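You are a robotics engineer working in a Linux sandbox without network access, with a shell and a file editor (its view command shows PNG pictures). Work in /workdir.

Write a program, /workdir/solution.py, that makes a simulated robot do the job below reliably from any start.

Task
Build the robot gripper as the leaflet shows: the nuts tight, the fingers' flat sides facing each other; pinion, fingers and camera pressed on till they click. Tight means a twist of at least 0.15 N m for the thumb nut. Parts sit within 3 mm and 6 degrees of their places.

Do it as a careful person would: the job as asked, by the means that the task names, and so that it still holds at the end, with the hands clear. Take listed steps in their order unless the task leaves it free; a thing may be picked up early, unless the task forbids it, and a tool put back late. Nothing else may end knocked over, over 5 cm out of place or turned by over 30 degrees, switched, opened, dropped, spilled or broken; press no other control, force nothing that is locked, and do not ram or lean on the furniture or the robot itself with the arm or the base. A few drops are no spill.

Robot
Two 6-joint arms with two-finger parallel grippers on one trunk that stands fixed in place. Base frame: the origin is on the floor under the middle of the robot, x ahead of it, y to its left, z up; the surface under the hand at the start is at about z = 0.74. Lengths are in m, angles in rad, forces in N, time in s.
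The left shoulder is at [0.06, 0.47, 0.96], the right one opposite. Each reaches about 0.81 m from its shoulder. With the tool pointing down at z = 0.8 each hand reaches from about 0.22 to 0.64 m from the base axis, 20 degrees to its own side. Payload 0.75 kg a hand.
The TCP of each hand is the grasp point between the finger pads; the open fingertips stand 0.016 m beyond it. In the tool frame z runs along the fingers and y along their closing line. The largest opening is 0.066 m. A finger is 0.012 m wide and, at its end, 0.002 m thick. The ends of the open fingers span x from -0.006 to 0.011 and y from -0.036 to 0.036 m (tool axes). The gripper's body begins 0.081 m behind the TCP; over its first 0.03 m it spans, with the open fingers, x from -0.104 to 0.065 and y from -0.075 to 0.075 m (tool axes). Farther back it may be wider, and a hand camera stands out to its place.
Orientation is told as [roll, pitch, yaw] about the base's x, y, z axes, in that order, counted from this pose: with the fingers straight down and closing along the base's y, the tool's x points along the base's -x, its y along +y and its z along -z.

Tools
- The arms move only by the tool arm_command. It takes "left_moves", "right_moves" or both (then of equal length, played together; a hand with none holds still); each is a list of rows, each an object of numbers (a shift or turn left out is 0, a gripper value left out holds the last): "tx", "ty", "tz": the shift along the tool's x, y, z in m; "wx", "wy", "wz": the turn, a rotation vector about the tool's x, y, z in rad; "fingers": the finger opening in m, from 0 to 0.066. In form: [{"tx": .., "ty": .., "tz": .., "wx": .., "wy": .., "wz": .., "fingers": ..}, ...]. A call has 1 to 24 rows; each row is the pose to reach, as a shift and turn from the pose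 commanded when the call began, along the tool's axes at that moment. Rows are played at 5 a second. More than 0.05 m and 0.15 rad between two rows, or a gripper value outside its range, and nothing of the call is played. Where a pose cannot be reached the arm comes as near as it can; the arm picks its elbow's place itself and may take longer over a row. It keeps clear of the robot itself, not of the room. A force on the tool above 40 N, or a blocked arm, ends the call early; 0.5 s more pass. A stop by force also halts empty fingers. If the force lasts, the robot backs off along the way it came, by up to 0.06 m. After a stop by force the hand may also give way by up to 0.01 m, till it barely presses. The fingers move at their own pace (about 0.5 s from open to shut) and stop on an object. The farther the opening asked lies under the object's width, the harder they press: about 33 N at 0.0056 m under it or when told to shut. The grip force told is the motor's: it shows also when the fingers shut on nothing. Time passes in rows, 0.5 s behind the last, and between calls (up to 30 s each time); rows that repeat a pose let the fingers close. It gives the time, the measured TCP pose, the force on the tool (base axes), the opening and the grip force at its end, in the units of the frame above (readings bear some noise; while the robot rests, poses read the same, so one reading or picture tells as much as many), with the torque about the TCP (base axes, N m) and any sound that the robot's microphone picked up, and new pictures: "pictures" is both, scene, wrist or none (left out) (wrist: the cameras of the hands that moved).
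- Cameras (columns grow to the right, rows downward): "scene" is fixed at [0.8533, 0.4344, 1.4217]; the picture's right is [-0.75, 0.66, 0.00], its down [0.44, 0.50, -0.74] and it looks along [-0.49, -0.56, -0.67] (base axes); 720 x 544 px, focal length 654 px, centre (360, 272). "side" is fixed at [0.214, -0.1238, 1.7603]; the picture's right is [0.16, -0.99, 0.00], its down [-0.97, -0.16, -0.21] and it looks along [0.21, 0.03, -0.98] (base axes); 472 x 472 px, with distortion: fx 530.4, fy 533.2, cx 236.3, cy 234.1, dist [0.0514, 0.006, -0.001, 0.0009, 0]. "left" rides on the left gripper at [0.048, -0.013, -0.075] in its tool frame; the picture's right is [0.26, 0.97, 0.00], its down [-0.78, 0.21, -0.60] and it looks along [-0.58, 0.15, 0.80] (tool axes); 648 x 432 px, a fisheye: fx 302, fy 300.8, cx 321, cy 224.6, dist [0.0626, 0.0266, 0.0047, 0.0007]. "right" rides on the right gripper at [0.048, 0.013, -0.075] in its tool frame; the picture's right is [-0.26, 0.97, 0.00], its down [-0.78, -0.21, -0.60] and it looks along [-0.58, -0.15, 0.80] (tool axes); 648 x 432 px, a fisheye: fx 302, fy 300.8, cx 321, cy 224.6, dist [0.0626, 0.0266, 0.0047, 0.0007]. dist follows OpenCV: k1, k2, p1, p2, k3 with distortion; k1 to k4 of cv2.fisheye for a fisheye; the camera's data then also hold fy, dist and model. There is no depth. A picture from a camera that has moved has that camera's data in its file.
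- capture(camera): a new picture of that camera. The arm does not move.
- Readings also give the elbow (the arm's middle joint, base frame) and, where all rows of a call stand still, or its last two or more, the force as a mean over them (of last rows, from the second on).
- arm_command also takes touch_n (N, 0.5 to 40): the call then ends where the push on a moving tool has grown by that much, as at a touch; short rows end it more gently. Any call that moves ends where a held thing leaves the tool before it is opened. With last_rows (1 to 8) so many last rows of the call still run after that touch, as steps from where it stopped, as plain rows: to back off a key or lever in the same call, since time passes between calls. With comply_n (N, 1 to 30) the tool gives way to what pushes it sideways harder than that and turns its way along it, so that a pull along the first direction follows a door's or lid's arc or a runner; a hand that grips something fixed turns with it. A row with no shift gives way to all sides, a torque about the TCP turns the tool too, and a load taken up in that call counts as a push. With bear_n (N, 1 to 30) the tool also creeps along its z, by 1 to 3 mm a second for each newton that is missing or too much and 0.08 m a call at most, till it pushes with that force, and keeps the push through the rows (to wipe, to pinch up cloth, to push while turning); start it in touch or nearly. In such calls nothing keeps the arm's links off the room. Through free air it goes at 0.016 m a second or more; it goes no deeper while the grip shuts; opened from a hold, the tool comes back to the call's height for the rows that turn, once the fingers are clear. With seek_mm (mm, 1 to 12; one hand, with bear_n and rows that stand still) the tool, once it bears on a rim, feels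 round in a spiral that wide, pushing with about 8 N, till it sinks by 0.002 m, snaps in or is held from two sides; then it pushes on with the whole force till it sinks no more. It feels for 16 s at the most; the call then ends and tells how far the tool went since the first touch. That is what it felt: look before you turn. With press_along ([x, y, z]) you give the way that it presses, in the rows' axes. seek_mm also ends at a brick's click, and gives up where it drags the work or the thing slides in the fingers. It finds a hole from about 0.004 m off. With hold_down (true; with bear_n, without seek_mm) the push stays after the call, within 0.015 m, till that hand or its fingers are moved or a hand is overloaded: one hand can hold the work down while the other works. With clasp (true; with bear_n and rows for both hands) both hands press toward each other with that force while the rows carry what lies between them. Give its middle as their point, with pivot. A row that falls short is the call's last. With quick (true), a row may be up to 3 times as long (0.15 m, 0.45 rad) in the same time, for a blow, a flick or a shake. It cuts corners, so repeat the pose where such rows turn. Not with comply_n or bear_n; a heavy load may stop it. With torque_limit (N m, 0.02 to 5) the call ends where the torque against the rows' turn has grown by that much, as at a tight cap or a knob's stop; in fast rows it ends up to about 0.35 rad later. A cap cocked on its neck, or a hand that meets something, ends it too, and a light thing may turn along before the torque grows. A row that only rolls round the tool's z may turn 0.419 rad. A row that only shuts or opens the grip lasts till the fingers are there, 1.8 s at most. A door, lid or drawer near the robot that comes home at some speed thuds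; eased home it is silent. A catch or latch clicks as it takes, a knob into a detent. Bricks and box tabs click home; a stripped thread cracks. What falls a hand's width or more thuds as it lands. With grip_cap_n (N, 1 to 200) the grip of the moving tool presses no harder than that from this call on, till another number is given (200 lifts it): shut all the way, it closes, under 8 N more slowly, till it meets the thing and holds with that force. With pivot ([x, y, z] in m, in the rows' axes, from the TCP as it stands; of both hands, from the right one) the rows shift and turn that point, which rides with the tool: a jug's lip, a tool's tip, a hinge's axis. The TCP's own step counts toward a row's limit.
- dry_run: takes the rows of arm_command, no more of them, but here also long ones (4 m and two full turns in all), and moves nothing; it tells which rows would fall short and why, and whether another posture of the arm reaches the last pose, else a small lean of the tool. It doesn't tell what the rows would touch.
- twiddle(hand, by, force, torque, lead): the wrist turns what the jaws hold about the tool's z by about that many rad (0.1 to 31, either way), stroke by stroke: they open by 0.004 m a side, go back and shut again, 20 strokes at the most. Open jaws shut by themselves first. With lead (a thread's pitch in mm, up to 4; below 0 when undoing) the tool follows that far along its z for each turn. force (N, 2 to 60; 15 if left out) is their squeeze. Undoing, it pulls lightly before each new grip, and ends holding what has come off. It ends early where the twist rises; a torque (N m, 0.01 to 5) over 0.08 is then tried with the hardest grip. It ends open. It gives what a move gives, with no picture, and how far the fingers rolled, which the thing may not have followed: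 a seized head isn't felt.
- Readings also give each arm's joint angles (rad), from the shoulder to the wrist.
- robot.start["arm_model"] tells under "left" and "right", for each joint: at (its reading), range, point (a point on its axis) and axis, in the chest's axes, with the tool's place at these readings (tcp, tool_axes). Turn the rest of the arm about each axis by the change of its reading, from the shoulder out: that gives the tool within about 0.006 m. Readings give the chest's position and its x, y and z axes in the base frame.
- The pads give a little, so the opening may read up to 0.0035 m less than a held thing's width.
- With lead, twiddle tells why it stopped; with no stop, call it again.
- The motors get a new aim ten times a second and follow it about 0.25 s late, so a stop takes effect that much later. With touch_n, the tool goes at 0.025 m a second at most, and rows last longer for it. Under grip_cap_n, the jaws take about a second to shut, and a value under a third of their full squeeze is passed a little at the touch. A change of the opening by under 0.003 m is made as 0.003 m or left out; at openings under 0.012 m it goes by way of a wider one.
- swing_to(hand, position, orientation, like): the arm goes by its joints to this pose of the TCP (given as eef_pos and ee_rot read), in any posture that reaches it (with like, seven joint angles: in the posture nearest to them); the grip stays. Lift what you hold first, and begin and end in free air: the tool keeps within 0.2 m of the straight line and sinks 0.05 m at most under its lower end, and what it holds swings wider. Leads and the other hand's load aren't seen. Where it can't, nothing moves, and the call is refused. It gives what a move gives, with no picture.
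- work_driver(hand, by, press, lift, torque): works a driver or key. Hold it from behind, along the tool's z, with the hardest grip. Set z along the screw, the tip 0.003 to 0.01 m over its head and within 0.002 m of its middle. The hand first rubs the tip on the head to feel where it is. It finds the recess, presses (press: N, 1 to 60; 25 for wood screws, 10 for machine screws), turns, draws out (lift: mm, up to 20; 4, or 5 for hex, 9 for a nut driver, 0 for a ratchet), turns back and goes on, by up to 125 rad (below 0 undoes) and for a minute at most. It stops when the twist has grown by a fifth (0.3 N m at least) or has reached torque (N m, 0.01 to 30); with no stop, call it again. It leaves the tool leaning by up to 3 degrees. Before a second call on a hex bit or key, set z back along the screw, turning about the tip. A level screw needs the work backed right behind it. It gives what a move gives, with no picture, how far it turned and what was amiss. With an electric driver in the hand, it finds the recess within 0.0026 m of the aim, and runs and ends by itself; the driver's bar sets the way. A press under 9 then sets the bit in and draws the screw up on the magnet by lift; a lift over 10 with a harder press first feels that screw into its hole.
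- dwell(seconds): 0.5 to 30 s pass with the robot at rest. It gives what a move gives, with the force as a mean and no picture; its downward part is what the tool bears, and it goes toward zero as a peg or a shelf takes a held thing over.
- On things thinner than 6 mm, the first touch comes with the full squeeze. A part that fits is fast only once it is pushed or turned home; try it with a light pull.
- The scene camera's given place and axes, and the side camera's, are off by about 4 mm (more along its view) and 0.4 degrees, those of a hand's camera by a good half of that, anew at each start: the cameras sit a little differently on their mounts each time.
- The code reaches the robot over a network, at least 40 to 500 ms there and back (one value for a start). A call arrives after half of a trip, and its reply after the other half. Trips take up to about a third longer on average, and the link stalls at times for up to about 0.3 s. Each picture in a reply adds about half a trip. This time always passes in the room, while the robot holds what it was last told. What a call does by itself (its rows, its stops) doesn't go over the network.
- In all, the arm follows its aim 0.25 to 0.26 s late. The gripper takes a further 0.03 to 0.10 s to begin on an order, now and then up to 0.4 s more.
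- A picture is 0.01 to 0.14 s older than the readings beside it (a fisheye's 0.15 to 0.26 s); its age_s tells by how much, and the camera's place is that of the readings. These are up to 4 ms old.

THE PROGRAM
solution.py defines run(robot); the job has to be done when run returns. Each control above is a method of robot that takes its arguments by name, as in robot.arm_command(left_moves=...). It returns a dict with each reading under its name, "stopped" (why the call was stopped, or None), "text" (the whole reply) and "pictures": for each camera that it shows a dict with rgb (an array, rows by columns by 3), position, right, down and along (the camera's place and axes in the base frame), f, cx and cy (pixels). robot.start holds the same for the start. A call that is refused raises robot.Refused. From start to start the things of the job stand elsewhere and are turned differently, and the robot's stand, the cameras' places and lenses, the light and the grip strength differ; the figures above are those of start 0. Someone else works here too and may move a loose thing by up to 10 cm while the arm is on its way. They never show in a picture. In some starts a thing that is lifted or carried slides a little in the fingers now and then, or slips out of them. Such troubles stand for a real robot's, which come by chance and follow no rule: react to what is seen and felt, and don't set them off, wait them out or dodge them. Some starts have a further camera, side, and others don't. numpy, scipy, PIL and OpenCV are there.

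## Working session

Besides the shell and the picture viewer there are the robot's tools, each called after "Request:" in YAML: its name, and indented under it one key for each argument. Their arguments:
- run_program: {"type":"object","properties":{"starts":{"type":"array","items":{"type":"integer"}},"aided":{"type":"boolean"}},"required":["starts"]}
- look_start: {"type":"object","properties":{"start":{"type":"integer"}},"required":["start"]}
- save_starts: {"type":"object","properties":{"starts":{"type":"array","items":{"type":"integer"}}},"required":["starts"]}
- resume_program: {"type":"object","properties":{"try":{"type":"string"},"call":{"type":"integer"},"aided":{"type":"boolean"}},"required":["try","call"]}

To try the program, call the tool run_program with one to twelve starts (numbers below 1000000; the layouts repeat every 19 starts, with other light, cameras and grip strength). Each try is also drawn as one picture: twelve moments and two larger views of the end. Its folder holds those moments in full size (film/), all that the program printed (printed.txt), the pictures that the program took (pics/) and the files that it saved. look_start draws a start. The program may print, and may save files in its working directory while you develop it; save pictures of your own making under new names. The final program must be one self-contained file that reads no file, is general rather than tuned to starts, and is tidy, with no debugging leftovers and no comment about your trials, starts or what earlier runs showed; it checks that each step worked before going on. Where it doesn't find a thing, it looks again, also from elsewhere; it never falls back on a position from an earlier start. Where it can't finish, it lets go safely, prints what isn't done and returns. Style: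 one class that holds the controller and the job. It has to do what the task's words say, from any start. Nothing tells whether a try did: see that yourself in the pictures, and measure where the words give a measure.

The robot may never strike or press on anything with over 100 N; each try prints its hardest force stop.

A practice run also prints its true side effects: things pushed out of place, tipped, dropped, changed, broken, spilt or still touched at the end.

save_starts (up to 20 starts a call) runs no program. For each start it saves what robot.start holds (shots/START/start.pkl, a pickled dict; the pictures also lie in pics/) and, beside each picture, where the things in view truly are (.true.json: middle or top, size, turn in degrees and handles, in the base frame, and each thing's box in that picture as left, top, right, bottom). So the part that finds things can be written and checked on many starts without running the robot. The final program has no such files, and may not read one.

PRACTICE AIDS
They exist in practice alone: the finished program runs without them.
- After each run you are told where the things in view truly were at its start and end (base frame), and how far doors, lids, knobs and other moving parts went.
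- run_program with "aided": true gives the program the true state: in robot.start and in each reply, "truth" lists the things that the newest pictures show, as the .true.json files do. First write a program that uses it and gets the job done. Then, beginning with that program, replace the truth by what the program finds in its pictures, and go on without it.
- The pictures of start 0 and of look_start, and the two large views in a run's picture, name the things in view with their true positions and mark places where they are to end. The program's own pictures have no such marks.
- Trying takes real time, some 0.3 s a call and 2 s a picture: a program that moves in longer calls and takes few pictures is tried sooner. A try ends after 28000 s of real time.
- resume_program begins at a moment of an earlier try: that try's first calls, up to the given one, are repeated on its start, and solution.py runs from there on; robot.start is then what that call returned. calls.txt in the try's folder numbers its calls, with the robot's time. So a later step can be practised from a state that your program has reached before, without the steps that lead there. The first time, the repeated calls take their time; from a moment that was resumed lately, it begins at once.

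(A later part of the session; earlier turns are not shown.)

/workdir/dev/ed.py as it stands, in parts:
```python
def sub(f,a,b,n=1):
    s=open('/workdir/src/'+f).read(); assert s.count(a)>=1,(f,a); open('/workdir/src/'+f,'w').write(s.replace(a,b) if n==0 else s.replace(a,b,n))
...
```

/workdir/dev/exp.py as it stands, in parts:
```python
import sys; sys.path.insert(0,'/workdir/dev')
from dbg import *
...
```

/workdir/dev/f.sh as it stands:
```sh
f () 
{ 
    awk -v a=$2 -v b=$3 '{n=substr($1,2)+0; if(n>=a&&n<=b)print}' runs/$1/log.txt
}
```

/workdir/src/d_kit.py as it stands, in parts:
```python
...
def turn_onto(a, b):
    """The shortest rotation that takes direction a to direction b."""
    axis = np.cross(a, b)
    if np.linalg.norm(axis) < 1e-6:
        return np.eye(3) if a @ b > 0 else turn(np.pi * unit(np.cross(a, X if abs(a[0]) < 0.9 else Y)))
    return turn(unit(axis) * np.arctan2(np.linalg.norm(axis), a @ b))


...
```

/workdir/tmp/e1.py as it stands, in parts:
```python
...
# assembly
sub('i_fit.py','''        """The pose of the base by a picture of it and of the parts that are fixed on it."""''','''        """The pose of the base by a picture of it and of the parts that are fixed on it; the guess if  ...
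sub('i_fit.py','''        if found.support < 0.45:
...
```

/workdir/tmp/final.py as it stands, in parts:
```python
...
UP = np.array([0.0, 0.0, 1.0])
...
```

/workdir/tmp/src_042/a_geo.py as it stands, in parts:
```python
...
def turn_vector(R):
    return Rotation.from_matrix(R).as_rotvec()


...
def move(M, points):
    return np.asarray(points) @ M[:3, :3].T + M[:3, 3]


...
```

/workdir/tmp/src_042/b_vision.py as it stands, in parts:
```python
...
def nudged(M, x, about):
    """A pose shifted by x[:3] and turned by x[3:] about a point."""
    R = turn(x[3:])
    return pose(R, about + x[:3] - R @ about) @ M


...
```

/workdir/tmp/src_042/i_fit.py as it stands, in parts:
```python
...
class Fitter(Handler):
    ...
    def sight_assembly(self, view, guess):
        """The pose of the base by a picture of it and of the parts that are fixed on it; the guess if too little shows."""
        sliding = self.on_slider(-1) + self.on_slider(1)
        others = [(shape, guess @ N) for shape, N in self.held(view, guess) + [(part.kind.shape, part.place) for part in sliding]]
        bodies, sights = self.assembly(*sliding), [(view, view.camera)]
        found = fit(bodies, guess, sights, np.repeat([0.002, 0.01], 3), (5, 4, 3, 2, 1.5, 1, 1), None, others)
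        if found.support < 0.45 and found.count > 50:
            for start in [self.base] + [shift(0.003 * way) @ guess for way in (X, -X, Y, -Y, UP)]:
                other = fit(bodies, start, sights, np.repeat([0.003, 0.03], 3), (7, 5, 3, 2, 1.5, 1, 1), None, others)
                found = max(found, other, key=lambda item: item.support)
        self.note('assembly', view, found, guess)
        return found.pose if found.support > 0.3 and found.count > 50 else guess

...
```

```bash
cd /workdir; cat > /tmp/e2.py <<'E'
import sys; sys.path.insert(0,'/workdir/dev')
from ed import *
sub('i_fit.py','''        """The pose of the base by a picture of it and of the parts that are fixed on it; the guess if too little shows."""
''','''        """The pose of the base by a picture of it and of the parts that are fixed on it; the guess if too little shows.

        The base stands level, so only half of the guess's tilt is carried over."""
        guess = nudged(guess, np.r_[0, 0, 0, 0.5 * turn_vector(turn_onto(guess[:3, 2], UP))], move(guess, UP * 0.06))
''')
E
python /tmp/e2.py; grep -n "def turn_onto" -A6 src/d_kit.py; python dev/build.py; timeout 500 python /tmp/t10.py 2>&1 | tail; cat src/g_plan.py
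```

```text
197:def turn_onto(a, b):
198-    """The shortest rotation that takes direction a to direction b."""
199-    axis = np.cross(a, b)
200-    if np.linalg.norm(axis) < 1e-6:
201-        return np.eye(3) if a @ b > 0 else turn(np.pi * unit(np.cross(a, X if abs(a[0]) < 0.9 else Y)))
202-    return turn(unit(axis) * np.arctan2(np.linalg.norm(axis), a @ b))
203-
unused attr None
2327 lines; longest 137 over 130: [875, 898, 1277, 1297, 1355, 1529, 1700]
log [4. 0. 0.]
started 6
ok 7
trouble Trouble('the hand met something beside the nut') 9
[-1.1  0.3 -4.5]
log [4. 0. 0.]
trouble Trouble('the pad cannot reach its place as it is held') 1
from f_find import *


class Planner(Finder):

    # ------------------------------------------------------------ choosing grips

    def fits(self, kind, M, grip, width, things, gap):
        """Whether the hand has room to come to a grip on a part at M, opened by a gap each side, and to close."""
        tool, opening = M @ grip, min(WIDEST, width + 2 * gap)
        return all(self.clearance(None, tool @ shift((0, 0, -back)), opened, near, False, kind.dip) > least
                   for back, opened, near, least in ((0, opening, things, 0.25 * gap), (0.02, opening, things, 1.5 * MM),
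                                                     (0, min(width, opening), [], 0.25 * gap)))

    def grip_costs(self, kind, M, floor, rise=0.02, final=False):
        """For each arm, the cost of each grip on a part at M that has to rise by some height or, if final, to be fitted."""
        grips = grips_of(kind)
        tools = M @ grips.poses
        rows = tools[:, 2]
        jaws = rows[:, :3] @ (JAW.corners * (1, 0, 1)).T - np.abs(rows[:, 1:2]) * (JAW.corners[:, 1] + grips.widths[:, None] / 2 + 0.004)
        lowest = rows[:, 3] + np.minimum(jaws.min(1) - MM, (rows[:, :3] @ PALM.corners.T).min(1) - 0.006)
        chosen = (lowest > floor - kind.dip) & (grips.costs < (1 if final else np.inf))
        tilt, skew = np.arccos(np.clip(-rows[chosen, 2], -1, 1)), rows[chosen, 1]
        costs = np.full((2, len(tools)), np.inf, np.float32)
        for cost, arm in zip(costs, self.arms):
            low, *away = (strain(arm, backward(arm.shoulder, poses)) for poses in (
                tools[chosen], shift(UP * rise) @ tools[chosen], tools[chosen] @ shift((0, 0, -0.025))))
            cost[chosen] = np.max([low, *away], axis=0) + 0.8 * tilt ** 2 + 6 * np.maximum(0, tilt - 0.7) ** 2 + 3 * skew ** 2
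            if final:
                cost[chosen] += 3 * low + kind.upright * tilt ** 2 + 15 * np.maximum(0, tilt - 0.5) ** 2 + 20 * skew ** 2
        return costs

    def free_spots(self, part):
        """Roomy places on the mat where a part can be put down: for either arm and for both."""
        xs, ys = np.arange(MAT_LOW[0] + 0.02, MAT_HIGH[0] - 0.02, 0.01), np.arange(MAT_LOW[1] + 0.02, MAT_HIGH[1] - 0.01, 0.01)
        local = np.stack([*np.meshgrid(xs, ys), np.zeros((len(ys), len(xs)))], -1).reshape(-1, 3)
        spots, room = move(self.base, local), 0.02 + np.minimum(local[:, :2] - MAT_LOW, MAT_HIGH - local[:, :2]).min(1)
        for shape, M in self.known_things(part):
            points = move(M, shape.points[::5])
            apart = np.linalg.norm(spots[:, None, :2] - points[:, :2], axis=-1)
            room = np.minimum(room, (apart + 0.02 * (shape is self.fixtures.flat) - 0.02 * (shape is self.base_shape)).min(1))
        room = np.minimum(room - part.kind.shape.radius, 0.045)
        far = np.array([np.linalg.norm((spots - arm.shoulder)[:, :2], axis=1) for arm in self.arms])
        chosen = []
        for awkward in (*np.abs(far - 0.42), np.maximum(0, far.max(0) - 0.5), np.maximum(0, far.max(0) - 0.5)):
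            merit = room - 0.1 * awkward - sum(np.linalg.norm(spots - spot, axis=1) < 0.06 for spot in chosen)
            chosen.append(spots[np.argmax(merit)])
        return chosen

    def first_grips(self, part, things, slants, gap):
        """For each arm and grip on a loose part, the least cost and the slant of the hand that gives it."""
        kind, grips, costs = part.kind, grips_of(part.kind), []
        for slant in slants:
            poses, askew = slanted(part.pose @ grips.poses, slant) @ inverse(grips.poses), np.linalg.norm(slant)
            near = things + [(kind.hull, part.pose)] * bool(askew)
            costs.append(self.grip_costs(kind, poses, self.base[2, 3] - MAT_THICKNESS) + 3 * askew)
            for g in np.flatnonzero(np.isfinite(costs[-1].min(0))):
                if not self.fits(kind, poses[g], grips.poses[g], grips.widths[g] + SLANT_WIDTH * askew, near, gap):
                    costs[-1][:, g] = np.inf
        least = np.min(costs, axis=0)
        for arm, g in part.shunned:
            least[int(arm is self.arms[1])] += 0.7 * np.exp(-(np.abs(grips.poses - grips.poses[g]).max((1, 2)) / 0.3) ** 2)
        return least, slants[np.argmin(costs, axis=0)]

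    def plan(self, part, step, at_once=True):
        """The next move of a part toward a step's place: arm, grip, and where to put it, if need be on the mat first.

        Where no grip is in reach the hand comes at a slant, and the part turns as the fingers close."""
        kind, grips, things, verdicts = part.kind, grips_of(part.kind), self.obstacles(part), {}
        floor = self.base[2, 3]

        def roomy(M, g, gap):
            key = (np.round(M @ grips.poses[g], 4) + 0.0).tobytes()
            if key not in verdicts:
                verdicts[key] = self.fits(kind, M, grips.poses[g], grips.widths[g], things, gap)
            return verdicts[key]

        for count, gap, good_enough in ((1, 0.004, 2.5), (7, 0.004, 4), (13, 0.004, 5), (None, 0.004, 5), (None, 0.002, np.inf)):
            start, slants = self.first_grips(part, things, SLANTS[:count], gap)
            if start.min() < good_enough:
                break
        places = list(shift(UP * kind.drop) @ self.base @ step.place @ kind.alike)
        coming = [self.grip_costs(kind, M, floor, step.depth + 0.01, True) for M in places]
        for M, costs in zip(places, coming):
            costs[:, [g for g in np.flatnonzero(np.isfinite(costs.min(0))) if not roomy(M, g, 0.001)]] = np.inf
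        if kind.name == 'nut':
            coming = list(np.max([np.roll(coming, turn_steps, 0) for turn_steps in range(4)], axis=0))
        going, goals, barred = list(coming), len(places), np.where(~slants.any(-1) & at_once, 0, np.inf)
        if (start + barred + np.min(coming, axis=0) + grips.costs).min() > REGRIP:
            for spot, up, heading in itertools.product(self.free_spots(part), kind.stands, np.arange(12) * np.pi / 6):
                places.append(laid(kind.shape, rot_z(heading) @ turn_onto(up, UP), spot[:2], floor))
                coming.append(self.grip_costs(kind, tipped(kind, places[-1], grips.poses), floor))
                going.append(self.grip_costs(kind, places[-1], floor))
        coming, going, final = np.array(coming), np.array(going), np.arange(len(places)) < goals
        for _ in range(300):
            to_go = np.where(final, 0, np.inf).astype(np.float32)
            for _ in range(4):
                holding = (coming + to_go[:, None, None]).min(0) + grips.costs
                to_go = np.where(final, 0, (going + holding).min((1, 2)) + REGRIP).astype(np.float32)
            onward = coming + to_go[:, None, None]
            onward[:goals] += barred
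            total = start + onward.min(0) + grips.costs
            if not np.isfinite(total.min()):
                break
            k, g = np.unravel_index(np.argmin(total), total.shape)
            i = np.argmin(onward[:, k, g])
            place = places[i] if final[i] else tipped(kind, places[i], grips.poses[[g]])[0]
            checks = [] if final[i] else [(coming, place, g), (going, places[i], np.argmin((going[i] + holding).min(0)))]
            crowded = [(costs, h) for costs, M, h in checks if not roomy(M, h, 0.004)]
            if not crowded:
                self.note('plan', total.min())
                return Rec(arm=self.arms[k], index=g, grip=grips.poses[g], slant=slants[k, g], width=grips.widths[g],
                           place=place, rest=places[i], final=final[i])
            for costs, h in crowded:
                costs[i][:, (np.abs(grips.poses - grips.poses[h]) < (0.14, 0.14, 0.14, 0.003)).all((1, 2))] = np.inf
        return None

    def gets_hemmed_in(self, part, step):
        """Whether the parts to be fitted before a step would bar most of the good grips on a loose part."""
        kind, grips = part.kind, grips_of(part.kind)
        coming = [(self.kit[other.name].shape, self.base @ other.place) for other in self.steps[:step.number] if not other.part]
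        if not coming or np.linalg.norm((part.pose - self.base)[:3, 3]) > 0.25:
            return False
        costs = self.grip_costs(kind, part.pose, self.base[2, 3] - MAT_THICKNESS).min(0) + grips.costs
        good = []
        for g in np.argsort(costs)[:np.isfinite(costs).sum()]:
            if len(good) == 30 or good and costs[g] > costs[good[0]] + 0.7:
                break
            if self.fits(kind, part.pose, grips.poses[g], grips.widths[g], [(self.base_shape, self.base)], 0.004):
                good.append(g)
        return 4 * sum(self.clearance(None, part.pose @ grips.poses[g], min(WIDEST, grips.widths[g] + 0.016), coming, False, 0.02)
                       > 0.006 for g in good) <= len(good)
```

```bash
cd /workdir; . dev/f.sh; f 042_start76 28 75 | cut -c1-170 | grep -vE "assembly|hold"; echo; f 042_start84 28 80 | cut -c1-170| grep -vE "assembly|hold"; echo;  f 042_start84 596 622 | cut -c1-170| grep -vE "assembly|hold sup"; echo; f 042_start86 458 472 | cut -c1-170| grep -vE "hold sup"; echo; f 042_start103 596 622 | cut -c1-170| grep -vE "assembly|hold sup"; echo; f 042_start112 586 612 | cut -c1-170| grep -vE "assembly|hold sup"
```

```text
[31 99] survey 10
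[31 99] ready rms 0.73 [ 468.1 -102.4  750.     0.     0.    -0.2] 16 []
[31 99] ck ready 31
[32 111] inspect nut 1.01 rival 0.85 tilt 0 [75. 30.  8.] #1
[32 111] MOVE nut right down [15, 15] elbow [np.float64(0.64), np.float64(1.32)] w 22 [-0. -0. 10.]
[33 118] hover 0.09 [-0.5 -0.1 -0.  -0.  -0.1 -0. ] #2
[33 118] TROUBLE the nut is not where it was seen
[48 162] survey 11
[48 162] TROUBLE the nut is not where it was seen
[51 176] inspect nut 0.96 rival 0.80 tilt 0 [55. 64.  8.] #3
[51 176] MOVE nut right down [22, 22] elbow [np.float64(0.74), np.float64(1.34)] w 22 [ 0. -0. 10.]
[53 189] hover 0.44 [-1.8 -0.5 -0.2 -1.1  0.2 -0. ] #4
[53 189] TROUBLE the nut is not where it was seen
[56 194] inspect nut 0.95 rival 0.78 tilt 0 [54. 64.  8.] #5
[56 194] MOVE nut right down [22, 22] elbow [np.float64(0.76), np.float64(1.33)] w 22 [ 0.  0. 10.]
[58 206] hover 0.93 [ 0.5  0.1 -0.2 -0.1 -0.  -0. ] #6
[59 208] down [ 0.  -0.9 -0.2  0.   0.2 -0. ]
[60 209] shut right [ 0.7 -0.9 -0.   0.2  0.3  0.2] open 19.5 of 21.5 32.2
[68 231] inspect servo 1.03 rival 0.92 tilt 0 [97. 91. 25.] #9
[68 231] MOVE servo left down [38, 29] elbow [np.float64(0.65), np.float64(1.03)] w 24 [ 0.  0. 23.]
[70 242] hover 0.94 [ 0.3 -0.   0.  -0.3  0.1 -0.3] #10
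[71 244] down [1.5 0.6 1.8 0.1 0.2 0.1]
[73 247] down [-0.  -1.1 -0.6  0.1  0.2  0.3]
[74 248] shut left [-1.1 -1.1 -0.5 -0.  -0.1  0.1] open 23.0 of 24.0 32.0

[32 110] survey 11
[32 110] ready rms 1.51 [ 456.7 -106.2  748.3    0.     0.    -0.6] 16 []
[32 110] ck ready 32
[33 122] inspect nut 0.99 rival 0.82 tilt 0 [68. 44.  8.] #1
[33 122] MOVE nut right down [15, 15] elbow [np.float64(0.71), np.float64(1.73)] w 22 [-0.  0. 10.]
[34 133] hover 0.98 [-0.3 -1.3 -0.6 -0.4  0.5 -0. ] #2
[35 135] down [ 0.2 -1.8  0.9  0.  -0.2  0.1]
[37 138] down [ 0.8 -0.3  1.5  0.3  0.2  0. ]
[38 139] shut right [-1.5  0.1  1.8  0.2 -0.5 -0. ] open 19.7 of 21.5 25.7
[44 154] inspect nut 0.98 rival 0.81 tilt 0 [73. -6.  8.] #5
[44 154] MOVE nut right down [7, 8] elbow [np.float64(0.73), np.float64(1.01)] w 22 [ 0.  0. 10.]
[46 168] hover 0.09 [ 0.3 -0.1 -0.  -0.   0.   0. ] #6
[46 168] TROUBLE the nut is not where it was seen
[60 206] survey 10
[60 206] TROUBLE the nut is not where it was seen
[63 217] inspect servo 0.92 rival 0.87 tilt 0 [-44. 279.  25.] #7
[63 217] MOVE servo left down [0, 0] elbow [np.float64(1.4), np.float64(1.03)] w 24 [ 0.  0. 23.]
[65 226] hover 0.96 [-0.1 -0.1  0.7 -0.5 -0.2  0.5] #8
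[66 228] down [ 0.6  0.  -0.4  0.2 -0.2 -0.1]
[67 230] shut left [ 0.5  0.4  0.   0.  -0.2 -0.1] open 23.1 of 24.0 25.9
[73 241] inspect servo 0.92 rival 0.84 tilt 0 [-134.  119.   25.] #11
[73 241] MOVE servo right final [0, 0] elbow [np.float64(0.83), np.float64(0.99)] w 24 [ 0.  0. 23.]
[75 250] hover 1.00 [-0.2 -0.3 -0.1  0.6 -0.2  0.5] #12
[76 252] down [-0.7  0.8 -1.  -0.1  0.  -0. ]
[77 254] shut right [-0.1  0.8  0.4 -0.1  0.  -0. ] open 23.1 of 24.0 26.2
[78 256] ck held0 78
[80 262] TRY servo 1 [1.  1.1] aim [0. 0.] z 9.8 [-0.  -0.4 -0. ] enc 810.3 Fz 3.1 bias [-0.8 -0.9 -0.7] 

[596 1671] PRESS 22 dz -1.0 F [-1.5 -0.6 20.5] 
[597 1672] PRESS 22 dz -1.0 F [-1.2 -0.9 21.7] 
[598 1674]   slider -1 y -1 fill 559/837 sup 0.57 n 185 [ 0.7 -0.9  0.1] [-0.   0.3  0.5] #264
[598 1674] HOME [-0.   0.8  1.2] [-1.4  0.1 -0.3] F [3.5 3.  2.9] False
[601 1678]   slider -1 y -1 fill 825/1317 sup 0.65 n 310 [ 0.7 -0.7  0.1] [-0.1  0.3  0.5] #266
[601 1678]   slider 1 y 2 fill 444/715 sup 0.41 n 268 [ 0.4  1.4 -0. ] [-0.   0.2 -0.6] #267
[601 1678] PLACED pad sup 0.73 n 122 fill 0.78 [0.9 0.4 0.6] [ 0.   0.5 -0.2] #268
[601 1678] DONE 13 pad cpu 151 mem 246
[601 1678] ck done13 601
[602 1682] inspect pad 0.89 rival 0.68 tilt 90 [ 139. -345.   -1.] #269
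[603 1687] inspect pad 0.95 rival 0.84 tilt 90 [ 136. -346.   -1.] #270
[603 1687] open end -0.12 2
[603 1687] MOVE pad right down [15, 54] elbow [np.float64(0.57), np.float64(1.24)] w 12 [0. 0. 6.]
[604 1692] hover 0.85 [ 0.5 -1.3  3.3  1.3 -0.6 -1.1] #271
[604 1692] open end 0.12 1
[605 1694] down [ 0.9  0.1  6.2 -0.   0.6 -0.2]
[607 1698] down [-1.   0.9 -3.   0.1  0.1 -0.1]
[609 1701] down [ 1.6 -0.4  6.  -0.3  0.7 -0.3]
[609 1701] TROUBLE the hand met something beside the pad
[612 1705] inspect pad 0.90 rival 0.89 tilt 90 [ 136. -348.   -1.] #272
[613 1711] inspect pad 0.92 rival 0.89 tilt 90 [ 138. -347.   -6.] #273
[614 1714] inspect pad 0.94 rival 0.61 tilt 90 [ 137. -345.   -1.] #274
[614 1714] open end -0.13 3
[614 1714] MOVE pad right down [7, 61] elbow [np.float64(0.74), np.float64(1.13)] w 12 [ 0.  0. 16.]
[615 1720] hover 0.84 [ 0.2 -1.7 -0.1  2.6 -0.2 -1.1] #275
[615 1720] open end 0.12 1
[616 1722] down [-0.4 -0.1  0.9 -0.   0.2  0. ]
[617 1723] shut right [ 0.3 -0.4  4.3  0.1  0.1  0.2] open 10.9 of 12.0 25.9

[460 1265] inspect nut 0.97 rival 0.79 tilt 0 [-126.   89.    8.] #161
[460 1265] MOVE nut left final [0, 0] elbow [np.float64(1.36), np.float64(0.71)] w 22 [ 0.  0. 10.]
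[461 1271] hover 0.97 [-0.4  0.3  0.9  0.   0.2  0. ] #162
[462 1273] down [-0.3  0.1 -2.7  0.3 -0.1 -0.1]
[464 1277] down [-0.5 -1.5 -1.4  0.3 -0.4  0. ]
[466 1280] down [ 1.6  3.6  1.5 -0.2  0.1 -0.3]
[466 1280] TROUBLE the hand met something beside the nut
[470 1290] inspect nut 0.93 rival 0.78 tilt 1 [ 108. -319.    8.] #163
[470 1290] MOVE nut right down [7, 8] elbow [np.float64(0.63), np.float64(0.73)] w 22 [ 0.  0. 10.]
[471 1296] hover 0.96 [-0.3  0.3  0.2  0.4  0.   0. ] #164
[472 1298] down [ 0.3  1.1  0.5 -0.   0.2  0.1]

[598 1709]   slider -1 y 4 fill 1082/1431 sup 0.64 n 322 [0.5 4.1 0.1] [-0.2  0.3  0.5] #266
[598 1709]   slider 1 y 1 fill 581/797 sup 0.59 n 365 [ 0.3  1.2 -0.1] [ 0.   0.  -0.3] #267
[598 1709] PLACED pad sup 0.71 n 122 fill 0.85 [0.8 0.8 1.6] [ 0.3  0.7 -0.5] #268
[599 1715]   slider -1 y 4 fill 1467/1698 sup 0.73 n 314 [0.3 4.1 0.4] [-0.  -0.4  0.1] #270
[600 1718] down [ 0.2  0.3  0.2 -0.2 -0.2  0.2]
[602 1720] NUDGE right 4.1 ahead 0.3 open 18.0 
[604 1723]   slider -1 y -1 fill 1453/1698 sup 0.65 n 395 [ 0.3 -0.4 -0.1] [ 0.3 -0.3  0.1] #273
[604 1723] DONE 13 pad cpu 143 mem 258
[604 1723] ck done13 604
[605 1728] inspect pad 0.97 rival 0.66 tilt 90 [ 137. -346.   -1.] #274
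[607 1735] inspect pad 0.98 rival 0.73 tilt 90 [ 137. -346.   -1.] #275
[607 1735] open end 0.00 2
[607 1735] MOVE pad right down [22, 46] elbow [np.float64(1.45), np.float64(0.95)] w 12 [ 0.  0. 11.]
[608 1743] hover 0.95 [-0.7 -0.1  1.1 -0.2  0.3 -0.6] #276
[608 1743] open end -0.40 1
[608 1743] TROUBLE the pad lies the other way round
[611 1748] inspect pad 0.94 rival 0.94 tilt 0 [ 135. -348.    1.] #277
[612 1753] inspect pad 0.96 rival 0.92 tilt 90 [ 139. -346.   -1.] #278
[613 1756] inspect pad 0.98 rival 0.62 tilt 90 [ 137. -346.   -1.] #279
[613 1756] open end -0.37 3
[613 1756] MOVE pad right down [15, 54] elbow [np.float64(0.56), np.float64(1.24)] w 12 [0. 0. 6.]
[614 1764] hover 0.91 [ 1.3 -1.6  1.9  2.1 -0.2  1.2] #280
[614 1764] open end 0.36 1
[615 1767] down [ 0.8  0.8  6.1 -0.1  0.7 -0.2]
[617 1770] down [-0.4 -0.2 -0.9 -0.   0.  -0. ]
[618 1772] shut right [-0.1 -0.4 -1.4 -0.   0.  -0. ] open 10.7 of 12.0 33.2

[586 1722]   slider 1 y -4 fill 916/1212 sup 0.62 n 367 [ 0.3 -3.5  0.4] [-0.  -0.5 -0.1] #242
[587 1724] down [-1.8  0.5  3.1 -0.2 -0.  -0.2]
[589 1728] down [ 0.1  0.3  1.5 -0.6  0.1 -0.1]
[591 1730] NUDGE left -3.7 ahead 0.2 open 18.4 
[593 1733]   slider 1 y 0 fill 976/1246 sup 0.70 n 432 [0.3 0.3 0.3] [-0.1 -0.6  0.2] #245
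[593 1733] DONE 12 finger cpu 135 mem 246
[593 1733] ck done12 593
[595 1741] inspect pad 1.02 rival 0.79 tilt 90 [-133. -201.    6.] #246
[597 1748] inspect pad 1.01 rival 0.83 tilt 90 [-133. -202.    6.] #247
[597 1748] open end 0.00 2
[597 1748] MOVE pad right final [52, 38] elbow [np.float64(1.9), np.float64(1.14)] w 18 [ 0.  3. 11.]
[598 1755] hover 0.97 [-0.3  0.1  2.9 -1.1 -0.7  1.1] #248
[598 1755] open end -1.29 1
[598 1755] TROUBLE the pad lies the other way round
[601 1762] inspect pad 1.02 rival 0.80 tilt 90 [-133. -202.    6.] #249
[602 1766] inspect pad 1.02 rival 0.74 tilt 90 [-133. -203.    6.] #250
[602 1766] open end -0.85 2
[602 1766] MOVE pad right final [53, 38] elbow [np.float64(1.34), np.float64(1.14)] w 18 [ 0.  3. 11.]
[604 1776] hover 0.87 [-0.3  0.3  2.3  0.1 -0.   1.6] #251
[604 1776] open end 1.54 1
[605 1778] down [-1.1  0.6 -1.7  0.1 -0.2  0.1]
[607 1782] down [-0.4  1.1 -0.5 -0.1 -0.   0.2]
[608 1783] shut right [-0.6  1.1  0.1 -0.1 -0.   0.1] open 16.7 of 18.0 33.2
[609 1785] ck held13 609
[611 1791]   slider -1 y -1 fill 369/495 sup 0.70 n 96 [ 0.  -0.9  0. ] [ 0.  -0.   0.1] #255
[612 1794]   slider -1 y -1 fill 320/446 sup 0.74 n 102 [ 0.1 -0.9  0. ] [0.1 0.1 0. ] #258
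[612 1794] TRY pad 1 [-1.5  0.5] aim [0. 0.] z 8.6 [0.  0.1 0.1] enc 907.5 Fz 4.2 bias [ 1.1 -0.4  0.3] 
```

```bash
cd /workdir && ls && cat tmp/stub.py | head -50 && diff -q solution.py tmp/stub.py; ls src; wc -l src/*; ls runs | tail -5
```

```text
dev
pics
runs
shots
solution.py
src
start0
tmp
import sys; sys.path.insert(0,'/workdir/dev')
from exp import *
def run(robot):
    c=Dev(Proxy(robot)); guarded(c,c.run)
__pycache__
a_geo.py
b_vision.py
c_arm.py
d_kit.py
e_core.py
f_find.py
g_plan.py
h_hand.py
i_fit.py
j_nut.py
k_job.py
      0 src/__pycache__
    238 src/a_geo.py
    238 src/b_vision.py
    122 src/c_arm.py
    274 src/d_kit.py
    395 src/e_core.py
    259 src/f_find.py
    132 src/g_plan.py
    179 src/h_hand.py
    319 src/i_fit.py
    143 src/j_nut.py
     79 src/k_job.py
   2378 total
042_start83
042_start84
042_start86
042_start89
042_start91wc: src/__pycache__: Is a directory
```

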